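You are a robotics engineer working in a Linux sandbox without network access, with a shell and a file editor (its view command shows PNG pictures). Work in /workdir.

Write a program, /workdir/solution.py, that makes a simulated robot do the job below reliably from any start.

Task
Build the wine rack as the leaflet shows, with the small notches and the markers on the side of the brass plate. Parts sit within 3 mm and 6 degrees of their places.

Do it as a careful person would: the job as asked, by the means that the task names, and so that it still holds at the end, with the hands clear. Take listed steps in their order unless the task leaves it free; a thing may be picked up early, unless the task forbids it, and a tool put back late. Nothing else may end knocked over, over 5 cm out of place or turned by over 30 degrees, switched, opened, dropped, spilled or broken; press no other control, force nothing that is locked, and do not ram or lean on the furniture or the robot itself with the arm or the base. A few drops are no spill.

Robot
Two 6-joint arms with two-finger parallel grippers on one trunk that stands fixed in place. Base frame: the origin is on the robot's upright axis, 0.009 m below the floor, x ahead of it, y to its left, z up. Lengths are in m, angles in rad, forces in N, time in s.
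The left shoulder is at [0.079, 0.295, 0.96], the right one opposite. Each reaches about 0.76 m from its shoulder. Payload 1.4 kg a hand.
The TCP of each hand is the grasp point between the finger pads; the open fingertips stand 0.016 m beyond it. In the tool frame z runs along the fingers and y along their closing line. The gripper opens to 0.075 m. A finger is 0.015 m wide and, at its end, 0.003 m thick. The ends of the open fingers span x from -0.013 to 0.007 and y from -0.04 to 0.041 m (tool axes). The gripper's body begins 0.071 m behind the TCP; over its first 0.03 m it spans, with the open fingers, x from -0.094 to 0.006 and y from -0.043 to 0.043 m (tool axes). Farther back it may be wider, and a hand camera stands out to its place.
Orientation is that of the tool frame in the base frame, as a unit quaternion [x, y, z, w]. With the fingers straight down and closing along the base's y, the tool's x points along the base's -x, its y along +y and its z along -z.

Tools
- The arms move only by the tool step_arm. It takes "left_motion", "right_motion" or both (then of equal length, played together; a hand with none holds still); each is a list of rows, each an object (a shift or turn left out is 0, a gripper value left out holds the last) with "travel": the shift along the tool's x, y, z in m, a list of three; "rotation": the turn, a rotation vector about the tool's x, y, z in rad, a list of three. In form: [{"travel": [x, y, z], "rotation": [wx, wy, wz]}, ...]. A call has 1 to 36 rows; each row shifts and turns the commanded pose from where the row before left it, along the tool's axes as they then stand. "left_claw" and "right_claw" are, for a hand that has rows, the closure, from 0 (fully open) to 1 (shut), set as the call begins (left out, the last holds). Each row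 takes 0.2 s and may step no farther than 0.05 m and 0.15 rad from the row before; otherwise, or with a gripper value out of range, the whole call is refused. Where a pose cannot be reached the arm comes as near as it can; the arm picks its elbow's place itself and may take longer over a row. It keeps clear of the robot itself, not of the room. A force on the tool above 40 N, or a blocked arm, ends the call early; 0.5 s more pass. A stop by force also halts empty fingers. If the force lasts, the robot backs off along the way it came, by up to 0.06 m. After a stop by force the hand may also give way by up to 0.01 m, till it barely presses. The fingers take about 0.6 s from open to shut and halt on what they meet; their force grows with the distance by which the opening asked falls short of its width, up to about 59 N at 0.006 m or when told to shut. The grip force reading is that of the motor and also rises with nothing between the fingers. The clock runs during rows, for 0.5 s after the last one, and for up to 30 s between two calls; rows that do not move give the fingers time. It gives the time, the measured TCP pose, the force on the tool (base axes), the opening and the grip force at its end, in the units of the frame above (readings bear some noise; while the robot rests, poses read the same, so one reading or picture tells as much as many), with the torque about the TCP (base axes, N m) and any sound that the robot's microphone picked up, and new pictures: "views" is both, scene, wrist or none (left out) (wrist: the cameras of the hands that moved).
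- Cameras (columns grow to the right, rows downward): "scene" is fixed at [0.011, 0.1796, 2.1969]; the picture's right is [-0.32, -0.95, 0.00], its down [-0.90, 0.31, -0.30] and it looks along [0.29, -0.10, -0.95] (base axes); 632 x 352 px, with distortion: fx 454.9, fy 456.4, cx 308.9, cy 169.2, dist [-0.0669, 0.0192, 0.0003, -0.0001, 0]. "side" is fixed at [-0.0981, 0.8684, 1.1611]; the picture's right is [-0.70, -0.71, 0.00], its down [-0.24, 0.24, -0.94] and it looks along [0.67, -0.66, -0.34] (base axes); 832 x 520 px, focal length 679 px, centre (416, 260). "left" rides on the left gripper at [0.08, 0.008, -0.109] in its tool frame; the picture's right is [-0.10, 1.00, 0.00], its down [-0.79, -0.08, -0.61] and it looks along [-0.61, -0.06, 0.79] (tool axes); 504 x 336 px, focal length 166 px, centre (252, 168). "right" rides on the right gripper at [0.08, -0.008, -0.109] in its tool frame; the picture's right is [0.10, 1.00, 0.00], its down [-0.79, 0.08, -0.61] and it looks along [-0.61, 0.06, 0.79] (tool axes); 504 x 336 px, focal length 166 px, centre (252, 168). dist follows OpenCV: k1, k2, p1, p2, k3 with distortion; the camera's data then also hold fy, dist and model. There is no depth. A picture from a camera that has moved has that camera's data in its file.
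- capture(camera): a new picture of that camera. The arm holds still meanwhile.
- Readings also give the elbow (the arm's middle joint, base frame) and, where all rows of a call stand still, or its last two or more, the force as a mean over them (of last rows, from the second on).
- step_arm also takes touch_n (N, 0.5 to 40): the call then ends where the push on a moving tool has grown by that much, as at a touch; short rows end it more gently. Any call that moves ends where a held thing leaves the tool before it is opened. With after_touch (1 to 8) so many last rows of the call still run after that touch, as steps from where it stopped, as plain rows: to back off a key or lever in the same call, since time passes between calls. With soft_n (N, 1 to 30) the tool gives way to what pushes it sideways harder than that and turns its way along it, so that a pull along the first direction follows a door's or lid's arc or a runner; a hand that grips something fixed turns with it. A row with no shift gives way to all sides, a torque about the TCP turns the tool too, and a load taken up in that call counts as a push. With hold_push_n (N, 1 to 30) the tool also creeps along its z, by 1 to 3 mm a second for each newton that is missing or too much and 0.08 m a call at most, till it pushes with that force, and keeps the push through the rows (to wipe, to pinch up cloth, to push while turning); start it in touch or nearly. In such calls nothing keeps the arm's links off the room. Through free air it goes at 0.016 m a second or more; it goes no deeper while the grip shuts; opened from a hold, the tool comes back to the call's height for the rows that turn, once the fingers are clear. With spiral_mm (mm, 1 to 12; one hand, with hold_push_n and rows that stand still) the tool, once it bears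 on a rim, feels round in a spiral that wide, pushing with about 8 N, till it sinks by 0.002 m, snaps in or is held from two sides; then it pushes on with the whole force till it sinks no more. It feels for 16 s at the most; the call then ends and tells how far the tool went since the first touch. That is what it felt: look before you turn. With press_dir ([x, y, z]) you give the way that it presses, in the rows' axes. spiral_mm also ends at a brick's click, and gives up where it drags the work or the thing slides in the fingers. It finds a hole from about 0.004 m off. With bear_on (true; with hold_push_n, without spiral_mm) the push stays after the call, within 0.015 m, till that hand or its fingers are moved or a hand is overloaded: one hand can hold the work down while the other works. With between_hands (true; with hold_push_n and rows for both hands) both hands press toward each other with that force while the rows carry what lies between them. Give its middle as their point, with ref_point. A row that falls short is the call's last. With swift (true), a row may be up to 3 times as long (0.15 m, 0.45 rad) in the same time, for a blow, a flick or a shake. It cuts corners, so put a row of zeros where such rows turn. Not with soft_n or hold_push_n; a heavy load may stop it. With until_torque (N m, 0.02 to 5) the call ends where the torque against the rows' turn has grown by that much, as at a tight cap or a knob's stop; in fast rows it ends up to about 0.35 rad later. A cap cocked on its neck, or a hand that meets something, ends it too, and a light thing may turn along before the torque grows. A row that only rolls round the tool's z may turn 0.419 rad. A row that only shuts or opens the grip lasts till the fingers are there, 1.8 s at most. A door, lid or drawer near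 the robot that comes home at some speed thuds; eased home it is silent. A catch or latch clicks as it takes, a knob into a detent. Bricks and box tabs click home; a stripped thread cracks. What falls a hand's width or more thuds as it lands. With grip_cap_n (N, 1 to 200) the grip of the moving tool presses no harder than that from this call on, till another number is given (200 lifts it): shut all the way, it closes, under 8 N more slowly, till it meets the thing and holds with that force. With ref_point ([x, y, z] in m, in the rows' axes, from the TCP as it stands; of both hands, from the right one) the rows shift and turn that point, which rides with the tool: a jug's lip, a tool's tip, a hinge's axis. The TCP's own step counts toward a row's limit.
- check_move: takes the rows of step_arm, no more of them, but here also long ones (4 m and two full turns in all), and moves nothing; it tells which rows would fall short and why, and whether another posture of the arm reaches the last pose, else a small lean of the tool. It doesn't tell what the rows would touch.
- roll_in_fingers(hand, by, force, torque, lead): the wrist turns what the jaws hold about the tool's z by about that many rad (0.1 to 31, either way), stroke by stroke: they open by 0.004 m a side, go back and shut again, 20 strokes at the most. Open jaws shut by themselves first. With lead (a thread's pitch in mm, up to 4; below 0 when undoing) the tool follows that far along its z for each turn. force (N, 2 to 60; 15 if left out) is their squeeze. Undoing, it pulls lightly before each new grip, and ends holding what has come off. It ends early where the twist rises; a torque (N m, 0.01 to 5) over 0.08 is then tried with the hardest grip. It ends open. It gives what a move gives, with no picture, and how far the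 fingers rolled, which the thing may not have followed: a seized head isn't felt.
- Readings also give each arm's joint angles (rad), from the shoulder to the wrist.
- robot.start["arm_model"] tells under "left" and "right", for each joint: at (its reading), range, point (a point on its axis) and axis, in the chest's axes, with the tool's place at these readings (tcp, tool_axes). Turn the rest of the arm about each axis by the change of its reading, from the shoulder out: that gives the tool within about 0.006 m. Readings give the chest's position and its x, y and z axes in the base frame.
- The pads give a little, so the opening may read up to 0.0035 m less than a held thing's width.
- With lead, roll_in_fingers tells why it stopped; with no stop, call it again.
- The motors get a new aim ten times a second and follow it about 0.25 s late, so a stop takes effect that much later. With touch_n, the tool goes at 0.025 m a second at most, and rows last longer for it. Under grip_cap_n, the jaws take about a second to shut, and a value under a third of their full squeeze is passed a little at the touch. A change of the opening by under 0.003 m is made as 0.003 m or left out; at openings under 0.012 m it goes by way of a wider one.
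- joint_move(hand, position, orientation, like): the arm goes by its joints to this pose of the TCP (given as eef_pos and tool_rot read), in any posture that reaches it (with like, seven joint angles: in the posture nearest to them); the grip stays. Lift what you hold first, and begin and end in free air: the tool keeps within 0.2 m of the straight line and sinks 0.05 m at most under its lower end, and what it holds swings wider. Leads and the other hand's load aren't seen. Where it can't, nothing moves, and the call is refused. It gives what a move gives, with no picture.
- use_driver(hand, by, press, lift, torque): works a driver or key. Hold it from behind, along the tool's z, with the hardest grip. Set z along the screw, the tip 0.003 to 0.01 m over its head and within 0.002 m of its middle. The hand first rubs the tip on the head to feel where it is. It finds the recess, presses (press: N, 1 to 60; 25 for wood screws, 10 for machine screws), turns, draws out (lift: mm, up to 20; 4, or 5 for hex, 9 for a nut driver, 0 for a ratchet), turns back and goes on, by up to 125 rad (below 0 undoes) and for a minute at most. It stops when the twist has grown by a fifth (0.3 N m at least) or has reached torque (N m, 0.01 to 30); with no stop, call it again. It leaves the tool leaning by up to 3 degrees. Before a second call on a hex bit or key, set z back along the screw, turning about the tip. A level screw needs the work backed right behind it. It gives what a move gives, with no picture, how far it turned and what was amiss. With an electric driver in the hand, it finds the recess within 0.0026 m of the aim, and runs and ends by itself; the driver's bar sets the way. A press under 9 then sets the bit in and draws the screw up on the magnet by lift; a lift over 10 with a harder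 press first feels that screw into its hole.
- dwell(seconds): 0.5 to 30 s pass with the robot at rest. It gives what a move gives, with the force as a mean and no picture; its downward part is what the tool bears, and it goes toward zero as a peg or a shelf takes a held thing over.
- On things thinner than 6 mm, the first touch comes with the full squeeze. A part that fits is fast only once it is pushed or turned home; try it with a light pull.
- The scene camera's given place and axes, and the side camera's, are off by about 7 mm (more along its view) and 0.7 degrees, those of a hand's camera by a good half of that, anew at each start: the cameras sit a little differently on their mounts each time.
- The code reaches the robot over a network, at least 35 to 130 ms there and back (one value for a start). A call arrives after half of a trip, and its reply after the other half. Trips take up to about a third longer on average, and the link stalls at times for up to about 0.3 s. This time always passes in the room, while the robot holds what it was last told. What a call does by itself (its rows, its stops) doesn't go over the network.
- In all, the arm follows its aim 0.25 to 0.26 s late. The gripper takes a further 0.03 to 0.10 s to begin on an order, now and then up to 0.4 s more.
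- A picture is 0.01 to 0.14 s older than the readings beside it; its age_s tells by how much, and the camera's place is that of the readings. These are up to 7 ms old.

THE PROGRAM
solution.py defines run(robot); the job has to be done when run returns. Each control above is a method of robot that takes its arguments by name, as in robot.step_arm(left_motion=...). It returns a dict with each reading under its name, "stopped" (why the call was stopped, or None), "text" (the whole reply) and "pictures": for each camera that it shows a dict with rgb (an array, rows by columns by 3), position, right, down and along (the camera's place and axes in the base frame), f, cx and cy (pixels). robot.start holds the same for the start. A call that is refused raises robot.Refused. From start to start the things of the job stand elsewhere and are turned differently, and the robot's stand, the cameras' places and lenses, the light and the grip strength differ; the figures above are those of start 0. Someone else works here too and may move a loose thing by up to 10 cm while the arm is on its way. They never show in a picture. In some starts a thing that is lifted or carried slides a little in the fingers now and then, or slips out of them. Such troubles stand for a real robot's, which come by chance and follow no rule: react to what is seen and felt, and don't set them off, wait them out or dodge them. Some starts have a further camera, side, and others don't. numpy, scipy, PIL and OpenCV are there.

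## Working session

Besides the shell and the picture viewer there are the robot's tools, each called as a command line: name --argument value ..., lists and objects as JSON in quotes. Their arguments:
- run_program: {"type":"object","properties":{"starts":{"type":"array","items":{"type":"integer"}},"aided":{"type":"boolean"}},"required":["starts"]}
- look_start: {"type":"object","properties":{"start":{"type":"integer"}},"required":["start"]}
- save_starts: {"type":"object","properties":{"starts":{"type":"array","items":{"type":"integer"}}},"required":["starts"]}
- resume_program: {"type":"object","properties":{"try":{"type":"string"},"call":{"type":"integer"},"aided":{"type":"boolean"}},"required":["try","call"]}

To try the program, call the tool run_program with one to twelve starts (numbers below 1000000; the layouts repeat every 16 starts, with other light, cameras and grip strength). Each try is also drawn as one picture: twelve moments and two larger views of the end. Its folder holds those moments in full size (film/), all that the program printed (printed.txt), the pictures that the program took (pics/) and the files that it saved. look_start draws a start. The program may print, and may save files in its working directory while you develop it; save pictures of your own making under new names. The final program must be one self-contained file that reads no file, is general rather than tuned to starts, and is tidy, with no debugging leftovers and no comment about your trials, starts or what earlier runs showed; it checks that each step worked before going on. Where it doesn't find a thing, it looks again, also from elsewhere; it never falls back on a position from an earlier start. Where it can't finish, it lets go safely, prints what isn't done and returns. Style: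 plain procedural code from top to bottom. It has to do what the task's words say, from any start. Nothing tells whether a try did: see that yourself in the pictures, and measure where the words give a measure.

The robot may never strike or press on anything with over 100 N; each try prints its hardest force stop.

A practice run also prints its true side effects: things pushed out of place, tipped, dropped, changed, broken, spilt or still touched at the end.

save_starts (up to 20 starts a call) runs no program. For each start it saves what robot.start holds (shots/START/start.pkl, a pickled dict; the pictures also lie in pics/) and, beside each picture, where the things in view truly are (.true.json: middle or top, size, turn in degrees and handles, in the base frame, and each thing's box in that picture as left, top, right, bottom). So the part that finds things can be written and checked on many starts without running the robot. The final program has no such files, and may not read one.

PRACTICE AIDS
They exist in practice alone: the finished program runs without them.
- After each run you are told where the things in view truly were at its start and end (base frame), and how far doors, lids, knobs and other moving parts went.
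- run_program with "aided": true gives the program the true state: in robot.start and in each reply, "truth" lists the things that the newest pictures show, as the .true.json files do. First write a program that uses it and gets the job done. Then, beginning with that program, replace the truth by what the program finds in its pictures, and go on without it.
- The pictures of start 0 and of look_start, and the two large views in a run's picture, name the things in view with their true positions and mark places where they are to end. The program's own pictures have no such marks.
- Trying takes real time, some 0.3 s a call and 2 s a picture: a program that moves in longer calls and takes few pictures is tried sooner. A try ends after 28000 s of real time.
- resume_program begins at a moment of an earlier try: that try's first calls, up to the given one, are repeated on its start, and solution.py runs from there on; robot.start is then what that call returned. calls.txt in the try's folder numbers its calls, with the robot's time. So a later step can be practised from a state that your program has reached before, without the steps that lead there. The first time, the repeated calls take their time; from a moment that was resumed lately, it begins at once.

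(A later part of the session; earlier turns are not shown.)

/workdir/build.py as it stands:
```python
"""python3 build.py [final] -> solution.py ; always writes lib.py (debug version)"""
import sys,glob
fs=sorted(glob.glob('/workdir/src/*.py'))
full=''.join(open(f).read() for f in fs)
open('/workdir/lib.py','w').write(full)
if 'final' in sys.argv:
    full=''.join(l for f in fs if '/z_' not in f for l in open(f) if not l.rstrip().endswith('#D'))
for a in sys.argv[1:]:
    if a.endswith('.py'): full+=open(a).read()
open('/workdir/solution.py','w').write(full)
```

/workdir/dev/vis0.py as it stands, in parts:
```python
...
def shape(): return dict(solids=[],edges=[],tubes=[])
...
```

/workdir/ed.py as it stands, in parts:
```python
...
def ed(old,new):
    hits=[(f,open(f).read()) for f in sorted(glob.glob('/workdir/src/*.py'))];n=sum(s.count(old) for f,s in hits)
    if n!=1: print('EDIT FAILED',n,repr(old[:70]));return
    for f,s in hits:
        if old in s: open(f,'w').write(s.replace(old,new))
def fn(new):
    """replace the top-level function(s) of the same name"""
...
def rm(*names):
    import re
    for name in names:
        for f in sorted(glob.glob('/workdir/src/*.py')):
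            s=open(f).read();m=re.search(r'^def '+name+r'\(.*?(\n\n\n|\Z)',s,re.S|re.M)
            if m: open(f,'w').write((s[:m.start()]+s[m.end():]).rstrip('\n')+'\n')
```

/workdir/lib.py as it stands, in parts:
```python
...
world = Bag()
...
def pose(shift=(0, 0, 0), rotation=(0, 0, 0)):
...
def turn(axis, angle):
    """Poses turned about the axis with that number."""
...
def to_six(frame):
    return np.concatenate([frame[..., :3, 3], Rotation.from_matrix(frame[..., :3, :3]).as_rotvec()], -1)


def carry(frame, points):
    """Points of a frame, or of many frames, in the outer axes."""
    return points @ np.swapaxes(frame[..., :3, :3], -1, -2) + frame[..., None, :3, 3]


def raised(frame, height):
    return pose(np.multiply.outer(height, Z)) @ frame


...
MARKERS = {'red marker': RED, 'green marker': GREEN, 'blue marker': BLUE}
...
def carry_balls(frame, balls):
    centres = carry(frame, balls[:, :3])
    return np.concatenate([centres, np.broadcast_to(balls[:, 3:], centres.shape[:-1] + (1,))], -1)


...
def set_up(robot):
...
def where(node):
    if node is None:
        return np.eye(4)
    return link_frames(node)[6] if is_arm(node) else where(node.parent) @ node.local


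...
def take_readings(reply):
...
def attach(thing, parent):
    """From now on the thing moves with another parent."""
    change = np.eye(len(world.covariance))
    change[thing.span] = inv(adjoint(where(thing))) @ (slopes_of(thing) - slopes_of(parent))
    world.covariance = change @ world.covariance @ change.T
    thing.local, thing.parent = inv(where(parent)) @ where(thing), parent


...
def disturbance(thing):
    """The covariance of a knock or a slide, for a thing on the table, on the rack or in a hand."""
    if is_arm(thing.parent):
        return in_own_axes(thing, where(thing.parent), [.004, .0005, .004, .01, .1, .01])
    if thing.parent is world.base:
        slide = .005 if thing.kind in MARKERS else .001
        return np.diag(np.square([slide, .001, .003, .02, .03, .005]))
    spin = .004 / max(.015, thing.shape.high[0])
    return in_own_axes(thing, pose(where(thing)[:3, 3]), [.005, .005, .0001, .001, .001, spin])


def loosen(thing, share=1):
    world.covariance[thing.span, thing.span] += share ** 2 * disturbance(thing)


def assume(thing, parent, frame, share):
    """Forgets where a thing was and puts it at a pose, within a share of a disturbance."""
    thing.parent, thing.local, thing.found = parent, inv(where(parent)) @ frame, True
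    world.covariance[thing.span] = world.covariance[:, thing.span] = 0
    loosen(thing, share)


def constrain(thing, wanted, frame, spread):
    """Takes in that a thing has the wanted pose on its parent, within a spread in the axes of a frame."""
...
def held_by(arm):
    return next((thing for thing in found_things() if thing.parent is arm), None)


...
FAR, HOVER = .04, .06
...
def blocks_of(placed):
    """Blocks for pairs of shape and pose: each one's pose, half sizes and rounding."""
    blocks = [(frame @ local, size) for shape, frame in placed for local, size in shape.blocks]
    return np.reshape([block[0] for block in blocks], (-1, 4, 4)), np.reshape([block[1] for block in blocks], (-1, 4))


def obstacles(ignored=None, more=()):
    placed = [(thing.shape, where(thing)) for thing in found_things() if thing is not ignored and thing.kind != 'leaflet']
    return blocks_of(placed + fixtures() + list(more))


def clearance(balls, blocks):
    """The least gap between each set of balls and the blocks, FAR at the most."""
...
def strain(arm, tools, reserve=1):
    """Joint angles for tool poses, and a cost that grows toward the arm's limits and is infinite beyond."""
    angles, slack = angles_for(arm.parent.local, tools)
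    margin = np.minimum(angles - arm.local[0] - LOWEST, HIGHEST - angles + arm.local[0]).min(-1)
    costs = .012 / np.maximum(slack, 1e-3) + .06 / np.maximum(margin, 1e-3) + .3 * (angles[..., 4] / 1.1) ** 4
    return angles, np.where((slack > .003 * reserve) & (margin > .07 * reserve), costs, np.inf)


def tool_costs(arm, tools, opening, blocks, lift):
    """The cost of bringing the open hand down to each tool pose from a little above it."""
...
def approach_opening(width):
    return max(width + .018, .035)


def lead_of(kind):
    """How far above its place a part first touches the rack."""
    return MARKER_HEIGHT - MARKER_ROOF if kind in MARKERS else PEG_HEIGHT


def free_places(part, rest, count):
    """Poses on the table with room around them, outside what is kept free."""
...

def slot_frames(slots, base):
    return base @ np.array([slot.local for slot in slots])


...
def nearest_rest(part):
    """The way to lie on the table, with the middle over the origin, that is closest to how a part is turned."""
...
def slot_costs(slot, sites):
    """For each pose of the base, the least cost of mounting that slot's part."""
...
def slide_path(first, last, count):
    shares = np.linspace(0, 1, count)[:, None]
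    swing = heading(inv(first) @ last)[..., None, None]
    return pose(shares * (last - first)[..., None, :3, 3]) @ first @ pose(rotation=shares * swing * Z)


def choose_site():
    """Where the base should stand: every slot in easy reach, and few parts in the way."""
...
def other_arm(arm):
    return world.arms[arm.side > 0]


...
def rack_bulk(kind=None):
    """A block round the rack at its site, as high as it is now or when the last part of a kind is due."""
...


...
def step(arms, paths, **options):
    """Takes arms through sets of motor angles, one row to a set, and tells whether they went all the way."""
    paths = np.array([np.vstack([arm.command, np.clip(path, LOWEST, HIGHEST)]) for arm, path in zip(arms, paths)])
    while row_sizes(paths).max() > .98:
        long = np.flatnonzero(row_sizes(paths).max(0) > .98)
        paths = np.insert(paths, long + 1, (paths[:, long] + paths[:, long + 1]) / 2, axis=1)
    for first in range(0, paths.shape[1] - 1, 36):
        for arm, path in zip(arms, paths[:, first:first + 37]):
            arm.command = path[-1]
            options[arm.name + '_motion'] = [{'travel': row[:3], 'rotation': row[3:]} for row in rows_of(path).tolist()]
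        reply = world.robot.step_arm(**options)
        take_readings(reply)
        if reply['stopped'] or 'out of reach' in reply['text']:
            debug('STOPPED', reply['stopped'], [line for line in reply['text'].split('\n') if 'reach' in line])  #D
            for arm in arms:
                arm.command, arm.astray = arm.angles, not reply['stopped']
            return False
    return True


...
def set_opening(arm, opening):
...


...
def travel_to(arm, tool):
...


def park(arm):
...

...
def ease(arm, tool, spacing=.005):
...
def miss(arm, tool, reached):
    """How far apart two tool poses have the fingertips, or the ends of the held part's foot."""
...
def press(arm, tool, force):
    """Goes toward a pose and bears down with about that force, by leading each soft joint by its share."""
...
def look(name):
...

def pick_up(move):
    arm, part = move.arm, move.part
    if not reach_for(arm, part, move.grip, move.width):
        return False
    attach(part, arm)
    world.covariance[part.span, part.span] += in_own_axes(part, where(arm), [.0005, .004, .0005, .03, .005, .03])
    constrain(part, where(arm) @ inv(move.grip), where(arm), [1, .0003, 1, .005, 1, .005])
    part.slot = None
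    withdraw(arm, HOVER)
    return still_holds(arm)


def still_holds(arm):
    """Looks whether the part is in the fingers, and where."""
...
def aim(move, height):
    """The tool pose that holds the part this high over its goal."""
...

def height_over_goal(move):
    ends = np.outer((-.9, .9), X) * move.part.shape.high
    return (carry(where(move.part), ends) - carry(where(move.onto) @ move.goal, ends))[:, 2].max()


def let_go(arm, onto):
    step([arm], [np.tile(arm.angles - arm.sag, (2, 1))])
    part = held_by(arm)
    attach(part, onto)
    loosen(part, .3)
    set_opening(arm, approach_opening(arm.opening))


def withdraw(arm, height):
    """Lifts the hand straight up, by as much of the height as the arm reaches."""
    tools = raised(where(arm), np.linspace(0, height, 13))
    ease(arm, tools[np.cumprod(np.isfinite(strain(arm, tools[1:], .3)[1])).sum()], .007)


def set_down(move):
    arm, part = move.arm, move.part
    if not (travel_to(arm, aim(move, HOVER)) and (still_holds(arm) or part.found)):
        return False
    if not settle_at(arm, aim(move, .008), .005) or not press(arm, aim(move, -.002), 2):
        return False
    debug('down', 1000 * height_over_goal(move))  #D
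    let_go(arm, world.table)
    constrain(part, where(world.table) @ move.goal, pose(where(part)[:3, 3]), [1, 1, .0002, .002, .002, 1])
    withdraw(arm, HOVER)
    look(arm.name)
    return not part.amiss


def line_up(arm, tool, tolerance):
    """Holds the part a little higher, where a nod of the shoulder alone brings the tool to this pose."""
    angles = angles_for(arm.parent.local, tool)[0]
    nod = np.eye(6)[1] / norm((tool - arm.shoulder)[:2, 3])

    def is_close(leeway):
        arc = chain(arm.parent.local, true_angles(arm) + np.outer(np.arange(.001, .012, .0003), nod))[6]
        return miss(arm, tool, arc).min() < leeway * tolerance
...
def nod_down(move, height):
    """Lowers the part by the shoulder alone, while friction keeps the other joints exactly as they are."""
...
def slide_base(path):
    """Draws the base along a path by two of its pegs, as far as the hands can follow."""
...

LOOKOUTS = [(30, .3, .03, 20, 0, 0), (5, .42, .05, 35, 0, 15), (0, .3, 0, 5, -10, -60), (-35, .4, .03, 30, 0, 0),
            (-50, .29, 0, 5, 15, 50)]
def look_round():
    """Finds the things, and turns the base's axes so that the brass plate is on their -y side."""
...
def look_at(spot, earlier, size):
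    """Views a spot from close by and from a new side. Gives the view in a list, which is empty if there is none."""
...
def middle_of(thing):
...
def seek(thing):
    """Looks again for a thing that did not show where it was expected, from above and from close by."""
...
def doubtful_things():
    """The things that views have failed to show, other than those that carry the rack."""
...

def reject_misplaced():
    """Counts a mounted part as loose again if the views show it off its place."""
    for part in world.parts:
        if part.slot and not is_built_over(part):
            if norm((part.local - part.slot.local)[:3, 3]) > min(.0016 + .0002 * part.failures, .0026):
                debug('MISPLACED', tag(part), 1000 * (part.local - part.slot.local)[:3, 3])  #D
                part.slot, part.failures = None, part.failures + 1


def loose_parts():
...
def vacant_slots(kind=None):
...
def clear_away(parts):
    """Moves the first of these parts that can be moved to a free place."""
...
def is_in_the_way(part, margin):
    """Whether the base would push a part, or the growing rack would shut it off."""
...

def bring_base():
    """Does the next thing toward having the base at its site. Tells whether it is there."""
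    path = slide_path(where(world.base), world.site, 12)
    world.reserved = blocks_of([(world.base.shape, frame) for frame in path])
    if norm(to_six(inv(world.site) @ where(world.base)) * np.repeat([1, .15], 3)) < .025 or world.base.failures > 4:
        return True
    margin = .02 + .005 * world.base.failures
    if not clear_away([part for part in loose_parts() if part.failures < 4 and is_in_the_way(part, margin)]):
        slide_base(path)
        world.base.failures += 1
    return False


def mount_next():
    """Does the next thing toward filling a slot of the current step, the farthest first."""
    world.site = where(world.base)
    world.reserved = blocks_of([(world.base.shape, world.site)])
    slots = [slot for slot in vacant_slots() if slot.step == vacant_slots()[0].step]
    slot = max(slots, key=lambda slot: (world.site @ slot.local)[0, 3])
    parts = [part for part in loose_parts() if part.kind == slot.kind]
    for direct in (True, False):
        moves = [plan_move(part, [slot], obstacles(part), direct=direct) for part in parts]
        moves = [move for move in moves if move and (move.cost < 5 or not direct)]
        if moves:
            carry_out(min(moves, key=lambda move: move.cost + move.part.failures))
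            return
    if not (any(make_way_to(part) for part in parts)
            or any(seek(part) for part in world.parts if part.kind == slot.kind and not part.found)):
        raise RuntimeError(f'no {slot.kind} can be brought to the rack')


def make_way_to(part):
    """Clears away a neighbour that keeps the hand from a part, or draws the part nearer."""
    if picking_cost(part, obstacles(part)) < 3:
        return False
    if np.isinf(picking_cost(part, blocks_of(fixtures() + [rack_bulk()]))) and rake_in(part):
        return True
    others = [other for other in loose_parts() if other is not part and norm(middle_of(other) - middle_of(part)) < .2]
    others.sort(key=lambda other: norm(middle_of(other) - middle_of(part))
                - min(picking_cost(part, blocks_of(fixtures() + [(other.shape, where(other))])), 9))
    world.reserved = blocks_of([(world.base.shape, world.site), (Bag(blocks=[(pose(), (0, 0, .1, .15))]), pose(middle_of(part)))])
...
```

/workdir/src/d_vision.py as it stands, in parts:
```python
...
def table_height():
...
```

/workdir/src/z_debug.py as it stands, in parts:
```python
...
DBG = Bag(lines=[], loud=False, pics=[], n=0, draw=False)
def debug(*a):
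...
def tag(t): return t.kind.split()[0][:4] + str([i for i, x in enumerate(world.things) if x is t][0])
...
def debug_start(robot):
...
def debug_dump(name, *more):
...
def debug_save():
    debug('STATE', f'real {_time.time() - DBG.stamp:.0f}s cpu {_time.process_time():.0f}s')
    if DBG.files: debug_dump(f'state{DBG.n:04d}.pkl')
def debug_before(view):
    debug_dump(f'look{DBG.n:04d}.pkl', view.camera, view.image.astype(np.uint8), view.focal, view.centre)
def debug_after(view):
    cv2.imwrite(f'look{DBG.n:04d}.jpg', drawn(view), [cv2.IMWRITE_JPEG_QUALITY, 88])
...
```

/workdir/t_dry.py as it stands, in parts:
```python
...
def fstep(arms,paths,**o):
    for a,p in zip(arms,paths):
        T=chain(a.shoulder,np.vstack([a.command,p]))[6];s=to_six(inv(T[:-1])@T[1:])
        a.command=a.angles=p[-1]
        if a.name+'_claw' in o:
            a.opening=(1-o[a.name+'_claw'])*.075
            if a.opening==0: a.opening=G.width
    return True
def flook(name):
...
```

```bash
cd /workdir && cat > e1.py <<'EOF'
from ed import *
ed('def pick_up(move):','def take_hold(move):')
ed('''    part.slot = None
    withdraw(arm, HOVER)
    return still_holds(arm)''','''    return True''')
fn('''def height_over_goal(move):
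    ends = np.outer((-.9, .9), X) * move.part.shape.high
    return (carry(where(move.part), ends) - carry(where(move.onto) @ move.goal, ends))[:, 2].max()


def has_sunk(move):
    """Whether the held part has started onto its pegs or its rail."""
    height = height_over_goal(move)
    return height < lead_of(move.part.kind) - .005 and miss(move.arm, aim(move, height), where(move.arm)) < .008


def relax(arm):
    step([arm], [np.tile(arm.angles - arm.sag, (2, 1))])


def let_go(arm, onto):
    relax(arm)
    part = held_by(arm)
    attach(part, onto)
    loosen(part, .3)
    set_opening(arm, approach_opening(arm.opening))


def withdraw(arm, height):
    """Lifts the hand straight up, by as much of the height as the arm reaches."""
    tools = raised(where(arm), np.linspace(0, height, 13))
    ease(arm, tools[np.cumprod(np.isfinite(strain(arm, tools[1:], .3)[1])).sum()], .007)


def lift(arm, off_rack):
    """Lifts the held part, and tells whether it came free. One that takes the rack along is put back."""
    part, before = held_by(arm), where(arm)
    withdraw(arm, .012 if off_rack else HOVER)
    if off_rack and still_holds(arm) and not world.base.amiss:
        withdraw(arm, HOVER - .012)
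    holds = held_by(arm) and still_holds(arm)
    if off_rack and world.base.amiss and part.found:
        debug('STUCK', tag(part))  #D
        ease(arm, before, .003)
        let_go(arm, world.base)
        withdraw(arm, HOVER)
        return False
    return holds


def engage(move, attempt):
    """Lowers the held part onto its pegs or its rail, a little aside if earlier attempts were blocked."""
    arm, lead = move.arm, lead_of(move.part.kind)
    offset = turn(2, 2.4 * attempt)[:3, 0] * (.0018 if attempt > 1 else 0)
    if attempt:
        debug('BLOCKED', attempt)  #D
        ease(arm, aim(move, lead + .006), .003)
    if not (line_up(arm, aim(move, lead), .004) and still_holds(arm) and not world.base.amiss
            and line_up(arm, pose(offset) @ aim(move, lead - .0007), .001)):
        return False
    debug('above', 1000 * to_six(inv(where(move.onto) @ move.goal) @ where(move.part)))  #D
    if not (nod_down(move, lead - .004) and press(arm, aim(move, lead - .01), 3)):
        return False
    debug('pressed', 3, 1000 * to_six(inv(where(move.onto) @ move.goal) @ where(move.part)))  #D
    return (has_sunk(move) or press(arm, aim(move, lead - .01), 7)) and still_holds(arm)


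def push_home(move):
    for force in (6, 10, 15, 20):
        if not (press(move.arm, aim(move, -.001), force) and still_holds(move.arm) and has_sunk(move)):
            return False
        debug('pressed', force, 1000 * to_six(inv(where(move.onto) @ move.goal) @ where(move.part)))  #D
        if height_over_goal(move) < .0012 + force / 20000:
            break
    return True


def centre_on_rail(move):
    """Nothing guides a marker along its rail, so it is seated anew, allowing for its drift, until it is central."""
    arm, drift = move.arm, 0
    for attempt in range(5):
        if attempt:
            ease(arm, aim(move, .006), .003)
        allowance = pose(-drift * where(move.part)[:3, 0])
        if not (line_up(arm, allowance @ aim(move, 0), .004) and still_holds(arm)
                and line_up(arm, allowance @ aim(move, 0), .0009) and nod_down(move, -.003)):
            return False
        relax(arm)
        if not (still_holds(arm) and (height_over_goal(move) < .002 or push_home(move))):
            return False
        debug('nodded', 1000 * to_six(inv(where(move.onto) @ move.goal) @ where(move.part)))  #D
        off_centre = (inv(where(move.onto) @ move.goal) @ where(move.part))[0, 3]
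        if abs(off_centre) < .0009 + .0002 * attempt:
            break
        drift += .7 * off_centre
    return True


def seat(move):
    for attempt in range(7):
        if not (has_sunk(move) or engage(move, attempt)):
            break
        if has_sunk(move):
            return centre_on_rail(move) if move.part.kind in MARKERS else push_home(move)
    return False


def mount(move):
    arm, part = move.arm, move.part
    if not (has_sunk(move) or travel_to(arm, aim(move, lead_of(part.kind) + .025))):
        return False
    if not still_holds(arm) or world.base.misses > 1:
        return False
    if not seat(move):
        if part.found:
            ease(arm, aim(move, height_over_goal(move)))
            lift(arm, True)
        return False
    let_go(arm, world.base)
    if abs(height_over_goal(move)) < .0025:
        slide = .01 if part.kind in MARKERS else .0004
        constrain(part, where(world.base) @ move.goal, where(part), [slide, .0004, .0003, .004, .004, .004])
    else:
        debug('UNSURE', tag(part))  #D
        assume(part, world.base, raised(where(world.base) @ move.goal, max(height_over_goal(move), 0) / 2), 1)
    withdraw(arm, HOVER)
    return check_mounted(part, move.slot, [look(arm.name)])


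def check_mounted(part, slot, views):
    """Views a part from further sides if its place is uncertain, and counts it as mounted if it sits in the slot."""
    for side in range(2 if part.kind in MARKERS or part.amiss or distance_from(slot, part) > .0015 else 0):
        debug('  check', 1000 * (part.local - slot.local)[:3, 3], part.shown, part.match)  #D
        views += look_at(middle_of(part), views, .02)
    debug('MOUNTED', tag(part), 1000 * (part.local - slot.local)[:3, 3], part.match)  #D
    limit = min(.0015 + .0003 * part.failures, .0027) if part.kind in MARKERS else .0027
    part.misses += 2 * part.amiss
    part.slot = None if part.amiss or distance_from(slot, part) > limit else slot
    return bool(part.slot)


def distance_from(slot, part):
    return norm((part.local - slot.local)[:3, 3])


def carry_out(move):
    debug('MOVE', tag(move.part), move.arm.name, 'slot' if move.slot else 'table', move.cost, (where(move.onto) @ move.goal)[:3, 3])  #D
    park(other_arm(move.arm))
    off_rack = move.part.parent is world.base
    if not (take_hold(move) and (move.slot and has_sunk(move) or lift(move.arm, off_rack))
            and (mount(move) if move.slot else set_down(move))):
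        debug('FAILED', tag(move.part))  #D
        move.part.failures += 1


def put_aside(arm):
    """Sets the held part down as it is held: on a free place of the table, or else on whatever is under it."""
    part = held_by(arm)
    for attempt in range(3):
        if held_by(arm) and (still_holds(arm) or part.found):
            debug('ASIDE', tag(part))  #D
            places = free_places(part, nearest_rest(part), 600)
            tools = raised(places, .004) @ inv(part.local)
            costs = tool_costs(arm, tools, approach_opening(arm.opening), obstacles(part, [rack_bulk()]), HOVER)
            if np.isfinite(costs).any():
                goal = inv(where(world.table)) @ places[costs.argmin()]
                set_down(Bag(arm=arm, part=part, onto=world.table, goal=goal))
    if held_by(arm):
        debug('LOWERED', tag(part))  #D
        balls = carry_balls(raised(where(part), np.arange(0, -.5, -.003)), part.shape.balls)
        free = (clearance(balls, obstacles(part)) > 0) & (balls[..., 2].min(1) > table_height())
        withdraw(arm, -.003 * np.cumprod(free[1:]).sum())
        let_go(arm, world.table)
        withdraw(arm, HOVER)
        part.misses = 2''')
ed('''    """Lifts the hand straight up, by as much of the height as the arm reaches."""''','''    """Moves the hand straight up, or down, by as much of the height as the arm reaches."""''')
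rm('reject_misplaced','slot_frames')
fn('''def bring_base():
    """Does the next thing toward having the base in good reach, with room round it. Tells whether that is so."""
    here, there = sum(.25 * slot_costs(slot, np.array([where(world.base), world.site])) ** 2 for slot in world.slots)
    debug('here', here, there)  #D
    settled = here < there + .8 + .4 * world.base.failures or world.base.failures > 6
    if settled:
        world.site = where(world.base)
    path = slide_path(where(world.base), world.site, 12)
    world.reserved = blocks_of([(world.base.shape, frame) for frame in path])
    margin = 0 if settled else min(.02 + .005 * world.base.failures, .035)
    if clear_away([part for part in loose_parts() if part.failures < 4 and is_in_the_way(part, margin)]):
        return False
    if not settled:
        slide_base(path)
        world.base.failures += 1
    return settled


def build():
    for action in range(MOST_ACTIONS):
        if debug_save() > DBG.turns: break  #D
        holders = [arm for arm in world.arms if held_by(arm)]
        if holders:
            put_aside(holders[0])
        elif doubtful_things():
            seek(doubtful_things()[0])
        elif not (world.base.found or seek(world.base)):
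            raise RuntimeError('the base was not found')
        elif vacant_slots():
            world.placed = any(part.slot for part in world.parts) or bring_base()
            if world.placed:
                mount_next()
        else:
            break


def prepare(robot):
    if DBG.resumed: return  #D
    set_up(robot)
    look_round()
    world.site = choose_site()


def run(robot):
    robot = debug_start(robot)  #D
    try:
        prepare(robot)
        build()
    except RuntimeError as trouble:
        print('Stopped:', trouble)
    debug_save()  #D
    for arm in world.arms:
        if held_by(arm):
            put_aside(arm)
        park(arm)
    print('Not mounted: ' + ', '.join(slot.kind for slot in vacant_slots()) if vacant_slots() else 'The rack is built.')''')
ed('''LOOKOUTS = [''','''MOST_ACTIONS = 90
LOOKOUTS = [''')
ed('''    if DBG.files: debug_dump(f'state{DBG.n:04d}.pkl')
''','''    if DBG.files: debug_dump(f'state{DBG.n:04d}.pkl')
    DBG.count = getattr(DBG, 'count', 0) + 1
    return DBG.count
''')
ed('''        slide = .005 if thing.kind in MARKERS else .001
        return np.diag(np.square([slide, .001, .003, .02, .03, .005]))''','''        shift = (.005, .0005, .0015) if thing.kind in MARKERS else (.001, .001, .003)
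        return np.diag(np.square([*shift, .02, .03, .005]))''')
ed('''        reply = world.robot.step_arm(**options)
        take_readings(reply)''','''        try:
            reply = world.robot.step_arm(**options)
        except world.robot.Refused:
            debug('EXC', traceback.format_exc()[-300:])  #D
            for arm, path in zip(arms, paths):
                arm.command = path[first]
            return False
        take_readings(reply)''')
EOF
python3 e1.py; python3 build.py; cat t_dry.py dry.sh; cat src/e_find.py | sed -n 1,212p
```

```text
added has_sunk
added relax
added lift
added seat
added check_mounted
added distance_from
added prepare
"""kinematic dry run"""
from t_site import *
import lib
G=Bag(min=1,moves=0)
def fstep(arms,paths,**o):
    for a,p in zip(arms,paths):
        T=chain(a.shoulder,np.vstack([a.command,p]))[6];s=to_six(inv(T[:-1])@T[1:])
        a.command=a.angles=p[-1]
        if a.name+'_claw' in o:
            a.opening=(1-o[a.name+'_claw'])*.075
            if a.opening==0: a.opening=G.width
    return True
def flook(name):
    for t in world.things: t.amiss=False;t.match=1
rf=lib.reach_for
def freach(arm,thing,grip,width): G.width=width;return rf(arm,thing,grip,width)
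lib.step=fstep;lib.look=flook;lib.reach_for=freach;lib.press=lambda a,t,f:lib.ease(a,t);lib.nod_down=lambda m,h:lib.ease(m.arm,aim(m,max(h,0)));lib.debug_start=lambda r:r
pr=lib.plan_raking
def frake(part):
    G.plan=pr(part);return G.plan
def fseek(t):
    assume(t,world.table,pose(.88*G.plan[2][:3,3])@where(t),.3);t.misses=0;return True
lib.plan_raking=frake;lib.seek=fseek
DBG.files=False;DBG.resumed=True
if __name__=='__main__':
  for s in map(int,sys.argv[1:]):
    prep(s);DBG.lines=[];DBG.turns=60;t=time.time()
    for a in world.arms: a.angles=a.command=command_for(a,posture(a,*PARKED))
    world.site,world.placed=choose_site(),False
    try: lib.run(None)
    except Exception: debug('EXC',traceback.format_exc()[-400:])
    open(f'v/dry{s}.txt','w').write('\n'.join(DBG.lines));c=lambda w:sum(w in l for l in DBG.lines)
    print(s,f'{time.time()-t:.0f}s','vacant',len(vacant_slots()),{w:c(w) for w in('MOVE',' table ','SLIDE','RAKE','  route','NO ROUTE',"FAILED",'EXC')},flush=True)
    debug_dump(f'v/end{s}.pkl')
python3 build.py; (python3 t_dry.py 16 17 18 19 20 21 22 23 > v/o1.txt &  python3 t_dry.py 24 25 26 27 28 29 30 31 > v/o2.txt; wait); cat v/o1.txt v/o2.txt | grep -v "rack is built\|Not mounted" | tr -d "':,{}"


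# ---------------------------------------------------------------- finding things

def map_table(views):
    """Finds the rectangle of the table top."""
    xs, ys = np.arange(.05, 1.2, .01), np.arange(-.95, .95, .01)
    spots = lattice(xs, ys, (table_height(),))
    votes = 0
    for view in up_to_date(views):
        index = pixel_index(view, project(view, spots))
        votes = votes + (view.colours[TABLE][index] - .5) * ~view.hidden[index] * (1 if view.camera.parent else 3)
    mask = cv2.morphologyEx((votes > 0).reshape(len(xs), -1).astype(np.uint8), cv2.MORPH_OPEN, np.ones((3, 3), np.uint8))
    labels = cv2.connectedComponents(cv2.dilate(mask, np.ones((5, 5), np.uint8)))[1].ravel() * mask.ravel()
    top = spots[labels == np.bincount(labels[labels > 0]).argmax(), :2]
    middle, size, angle = cv2.minAreaRect(top.astype(np.float32))
    world.table.edge = inv(where(world.table)) @ pose([*middle, 0], np.radians(angle) * Z), np.array(size) / 2


def table_margin(points):
    frame, half = where(world.table) @ world.table.edge[0], world.table.edge[1]
    return (half - abs((points - frame[:3, 3]) @ frame[:3, :2])).min(-1)


def table_spots(spacing, margin):
    spots = lattice(np.arange(.1, 1.1, spacing), np.arange(-.9, .9, spacing), (table_height(),))
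    return spots[table_margin(spots) > margin]


def up_to_date(views):
    """Earlier views keep their place against the table when the estimate of the table shifts."""
    for view in views:
        view.frame = where(world.table) @ view.from_table
    return views


def resting_poses(thing, fallen):
    """The ways a thing can lie on the table, with its middle over the origin."""
    turns = [pose()]
    if fallen and thing.kind not in ('base', 'leaflet'):
        turns.append(turn(0, np.pi / 2))
    if fallen and thing.kind in MARKERS:
        turns += [turn(0, np.pi), turn(1, np.pi / 2)]
    corners = lattice(*zip(thing.shape.low, thing.shape.high))
    return [pose(-np.r_[carry(way, corners).mean(0)[:2], carry(way, corners)[:, 2].min()]) @ way for way in turns]


def unexplained(view, colour):
    """For each pixel, how much it speaks for a thing of that colour that has not been found yet."""
    mask = view.hidden.astype(np.uint8)
    for thing in found_things():
        points = carry(where(thing), thing.shape.edges[:, :3])
        points = points[(points - view.frame[:3, 3]) @ view.frame[:3, 2] > .015]
        if len(points) and thing.shape.colour == colour:
            cv2.fillConvexPoly(mask, cv2.convexHull(np.round(project(view, points)).astype(np.int32)), 1)
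    gain = (1.2 * view.colours[colour] - view.colours[TABLE] - .2) * (mask == 0)
    return gain, np.where(mask, .3 * ~view.hidden, 1)


def evidence(views, maps, points):
    total, count = 0, .3
    for view, (gain, weight) in zip(views, maps):
        index = pixel_index(view, project(view, points))
        total, count = total + gain[index], count + weight[index]
    return total / count


def best_cover(shape, rest, seeds, views, maps):
    """The pose near some seed points at which the shape's colour fills it and ends around it."""
    ring = np.clip(1.3 * turn(2, np.arange(16) * np.pi / 8)[:, :3, 0], -1, 1)
    ring *= carry(rest, shape.edges[:, :3]).max(0) + .014
    swing = .9 if shape.colour == PAPER else np.pi
    guesses = np.c_[seeds[world.random.integers(len(seeds), size=3000)], world.random.uniform(-swing, swing, 3000)]
    for step in np.array([3, 2, 1.5, 1, .5, .3]) * (.004 + .04 * shape.high[1]):
        frames = pose(guesses[:, :3], guesses[:, 3:] * Z)
        inside = carry(frames @ rest, shape.inside)
        merits = np.where(table_margin(inside) > 0, evidence(views, maps, inside), -1).mean(1)
        merits -= .7 * np.maximum(evidence(views, maps, carry(frames, ring)) + .1, 0).mean(1)
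        leaders = guesses[np.argsort(-merits)[:20]]
        scatter = world.random.normal(size=(400, 4)) * step * [1, 1, 0, .5 / norm(shape.high)]
        guesses = np.vstack([leaders, np.repeat(leaders, 20, 0) + scatter])
    return merits.max(), frames[merits.argmax()]


def detect(thing, views, fallen=False):
    """Seeks a thing all over the table by its colour, and accepts it where its edges show too."""
    maps = [unexplained(view, thing.shape.colour) for view in up_to_date(views)]
    spots = table_spots(.005 + .04 * thing.shape.high[1], .004)
    for attempt in range(5):
        trials = []
        for rest in resting_poses(thing, fallen):
            hints = evidence(views, maps, spots + carry(rest, thing.shape.inside).mean(0))
            if hints.max() <= .15:
                continue
            merit, frame = best_cover(thing.shape, rest, spots[hints > max(.15, .3 * hints.max())], views, maps)
            quarters = (0, 1, 2, 3) if thing.kind in MARKERS else (0, 2)
            for quarter in quarters[:len(quarters) // 2 if rest[2, 2] > .9 else None] if merit > .1 else ():
                assume(thing, world.table, frame @ turn(2, quarter * np.pi / 2) @ rest, .5)
                polish(thing, views)
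                trials.append((edge_support(thing, views), merit, where(thing)))
        thing.found = False
        if not trials:
            break
        support, merit, frame = max(trials, key=lambda trial: trial[0] + .3 * trial[1])
        debug('detect', thing.kind, support, merit, to_six(frame))  #D
        if support > .52 - .25 * merit:
            assume(thing, world.table, frame, .5)
            break
        spots = spots[norm(spots - carry(frame, thing.shape.middle) * [1, 1, 0] - table_height() * Z, axis=1) > .03]
    return thing.found


def polish(thing, views):
    """Slides and turns a thing on the table till its edges fit all the views."""
    for tolerances in ((3, 2, 1.5), (1.2, 1, .8)):
        outlines = [outline(view, [thing]) for view in views]
        candidates = np.concatenate([edge_candidates(view, lines) for view, lines in zip(views, outlines)], 1)
        pivot, motion = pose(where(thing)[:3, 3]), np.zeros(6)
        slopes = np.vstack([lines.slopes for lines in outlines]) @ adjoint(pivot) * [1, 1, 0, 0, 0, 1]
        for tolerance in tolerances:
            offsets, trust = nearest_edges(candidates, slopes @ motion, tolerance)
            weighted = slopes.T * trust * np.concatenate([lines.weights for lines in outlines])
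            motion = np.linalg.solve(weighted @ slopes + np.diag(np.repeat([1e4, 10], 3)), weighted @ offsets)
        thing.local = inv(where(world.table)) @ pivot @ from_six(motion) @ inv(pivot) @ where(thing)


def edge_support(thing, views):
    """The share of a thing's edges that the views show where they should be."""
    support, total = 0, 2
    for view in up_to_date(views):
        lines = outline(view, [thing])
        weights = lines.weights * (.3 + .7 * lines.rim)
        support, total = support + edge_presence(view, lines) @ weights, total + weights.sum()
    return support / total


def sort_rails(views):
    """The three rails that fit small notches best are the neck rails."""
    rails, leanings = [part for part in world.parts if part.kind in RAILS], []
    for rail in rails:
        supports = []
        for kind in RAILS:
            rail.shape = world.shapes[kind]
            supports.append(edge_support(rail, views) if rail.found else 0)
        leanings.append(supports[1] - supports[0])
    debug('rails', np.sort(leanings))  #D
    for rank, index in enumerate(np.argsort(leanings)):
        rails[index].kind = list(RAILS)[rank // 3]
        rails[index].shape = world.shapes[rails[index].kind]


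def plate_spots(side):
    """Points where the brass plate would be on one long edge of the base."""
    return carry(where(world.base), lattice(np.linspace(-.028, .028, 15), (side * .1,), (.007, .011, .015)))


def visible_pixels(view, points, normal):
    """How many pixels a square centimetre of surface at each point fills."""
    rays = points - view.frame[:3, 3]
    clear = (cast(found_things(), view.frame[:3, 3], rays)[0] > .999) & ~view.hidden[pixel_index(view, project(view, points))]
    return clear * 1e-4 * view.focal ** 2 * np.maximum(-rays @ normal, 0) / norm(rays, axis=1) ** 3


def brass_votes(view):
    """Pixels that speak for the plate being on the base's -y side, less those that speak for +y."""
    votes = 0
    for side in (-1, 1):
        spots = plate_spots(side)
        tint = tints(view.image)[pixel_index(view, project(view, spots))] - view.camera.table_tint
        brassy = np.clip((-.08 - tint[:, 0] - tint[:, 1]) / .15, -1, 1)
        votes -= side * 8 * (brassy * visible_pixels(view, spots, side * where(world.base)[:3, 1])).mean()
    return votes


def study(shots):
    """Works out from the readings and views of a look round where the things are and how the arms err."""
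    views = [view for reply, view in shots]
    balance_colours(views)

    def go_through():
        for reply, view in shots:
            take_readings(reply)
            observe(view)

    def expected_outline(reply, view):
        take_readings(reply)
        view.hidden = hidden_by_robot(view)
        return sum(outline(view, [thing]).weights.sum() ** .5 for thing in found_things())

    def detect_all(views):
        forget_certainty()
        map_table(views)
        for thing in world.things:
            thing.found = False
        for thing in world.things:
            if not detect(thing, views) and thing.kind in RAILS:
                thing.shape = world.shapes[next(kind for kind in RAILS if kind != thing.kind)]
                detect(thing, views)

    for thing in world.things:
        thing.found = False
    take_readings(shots[0][0])
    observe(views[0])
    detect_all(views[:1])
    shots = shots[:1] + sorted(shots[1:], key=lambda shot: -expected_outline(*shot))
    go_through()
    sort_rails(views)
    go_through()
    detect_all(views)
    sort_rails(views)
    go_through()
    sort_rails(views)
```

```bash
cd /workdir && cat > e1.py <<'EOF'
from ed import *
fn('''def lift(arm):
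    """Lifts the held part, and tells whether it came free. One that takes the rack along is put back."""
    part, before = held_by(arm), where(arm)
    rack = np.vstack([carry_balls(where(thing), thing.shape.balls) for thing in world.things
                      if thing is world.base or thing.slot])
    if clearance(rack, blocks_of([(part.shape, where(part))])) < -.002 and not world.base.amiss:
        withdraw(arm, .025)
        if still_holds(arm) and world.base.amiss:
            debug('STUCK', tag(part))  #D
            ease(arm, before, .003)
            let_go(arm, world.base)
            withdraw(arm, HOVER)
            return False
    withdraw(arm, before[2, 3] + HOVER - where(arm)[2, 3])
    return part.found and still_holds(arm)


def carry_out(move):
    debug('MOVE', tag(move.part), move.arm.name, 'slot' if move.slot else 'table', move.cost, (where(move.onto) @ move.goal)[:3, 3])  #D
    park(other_arm(move.arm))
    if not (take_hold(move) and (mount(move) if move.slot else lift(move.arm) and set_down(move))):
        debug('FAILED', tag(move.part))  #D
        move.part.failures += 1''')
ed('''    if not (has_sunk(move) or travel_to(arm, aim(move, lead_of(part.kind) + .025))):''','''    if not (has_sunk(move) or lift(arm) and travel_to(arm, aim(move, lead_of(part.kind) + .025))):''')
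ed("lift(arm, True)","lift(arm)")
EOF
python3 e1.py; sed -i 's/prep(s);DBG.lines=\[\];/prep(s);DBG.count=0;DBG.lines=[];/; s/^    for t in world.things: t.amiss=False;t.match=1$/    for t in world.things: t.amiss=False;t.match=1\n    return Bag(frame=where(world.cameras[name]))/' t_dry.py; time sh dry.sh
```

```text
16 22s vacant 0 MOVE 25  table  6 SLIDE 1 RAKE 0   route 0 NO ROUTE 0 FAILED 0 EXC 0
17 19s vacant 0 MOVE 25  table  6 SLIDE 1 RAKE 0   route 0 NO ROUTE 0 FAILED 0 EXC 0
18 23s vacant 0 MOVE 26  table  7 SLIDE 1 RAKE 0   route 0 NO ROUTE 0 FAILED 0 EXC 0
19 19s vacant 0 MOVE 23  table  4 SLIDE 1 RAKE 1   route 0 NO ROUTE 0 FAILED 0 EXC 0
20 29s vacant 0 MOVE 29  table  10 SLIDE 2 RAKE 0   route 0 NO ROUTE 0 FAILED 0 EXC 0
21 21s vacant 0 MOVE 24  table  5 SLIDE 1 RAKE 0   route 0 NO ROUTE 0 FAILED 0 EXC 0
22 22s vacant 0 MOVE 24  table  5 SLIDE 1 RAKE 1   route 0 NO ROUTE 0 FAILED 0 EXC 0
23 24s vacant 0 MOVE 27  table  8 SLIDE 1 RAKE 0   route 0 NO ROUTE 0 FAILED 0 EXC 0
24 21s vacant 0 MOVE 25  table  6 SLIDE 1 RAKE 0   route 0 NO ROUTE 0 FAILED 0 EXC 0
25 20s vacant 0 MOVE 24  table  5 SLIDE 1 RAKE 0   route 0 NO ROUTE 0 FAILED 0 EXC 0
26 21s vacant 0 MOVE 25  table  6 SLIDE 1 RAKE 0   route 0 NO ROUTE 0 FAILED 0 EXC 0
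27 21s vacant 0 MOVE 25  table  6 SLIDE 1 RAKE 0   route 0 NO ROUTE 0 FAILED 0 EXC 0
28 17s vacant 0 MOVE 23  table  4 SLIDE 1 RAKE 0   route 0 NO ROUTE 0 FAILED 0 EXC 0
29 20s vacant 0 MOVE 24  table  5 SLIDE 1 RAKE 0   route 0 NO ROUTE 0 FAILED 0 EXC 0
30 21s vacant 0 MOVE 24  table  5 SLIDE 1 RAKE 1   route 0 NO ROUTE 0 FAILED 0 EXC 0
31 22s vacant 0 MOVE 25  table  6 SLIDE 1 RAKE 0   route 0 NO ROUTE 0 FAILED 0 EXC 0
real	3m1.777s
user	5m11.626s
sys	0m29.251s
```

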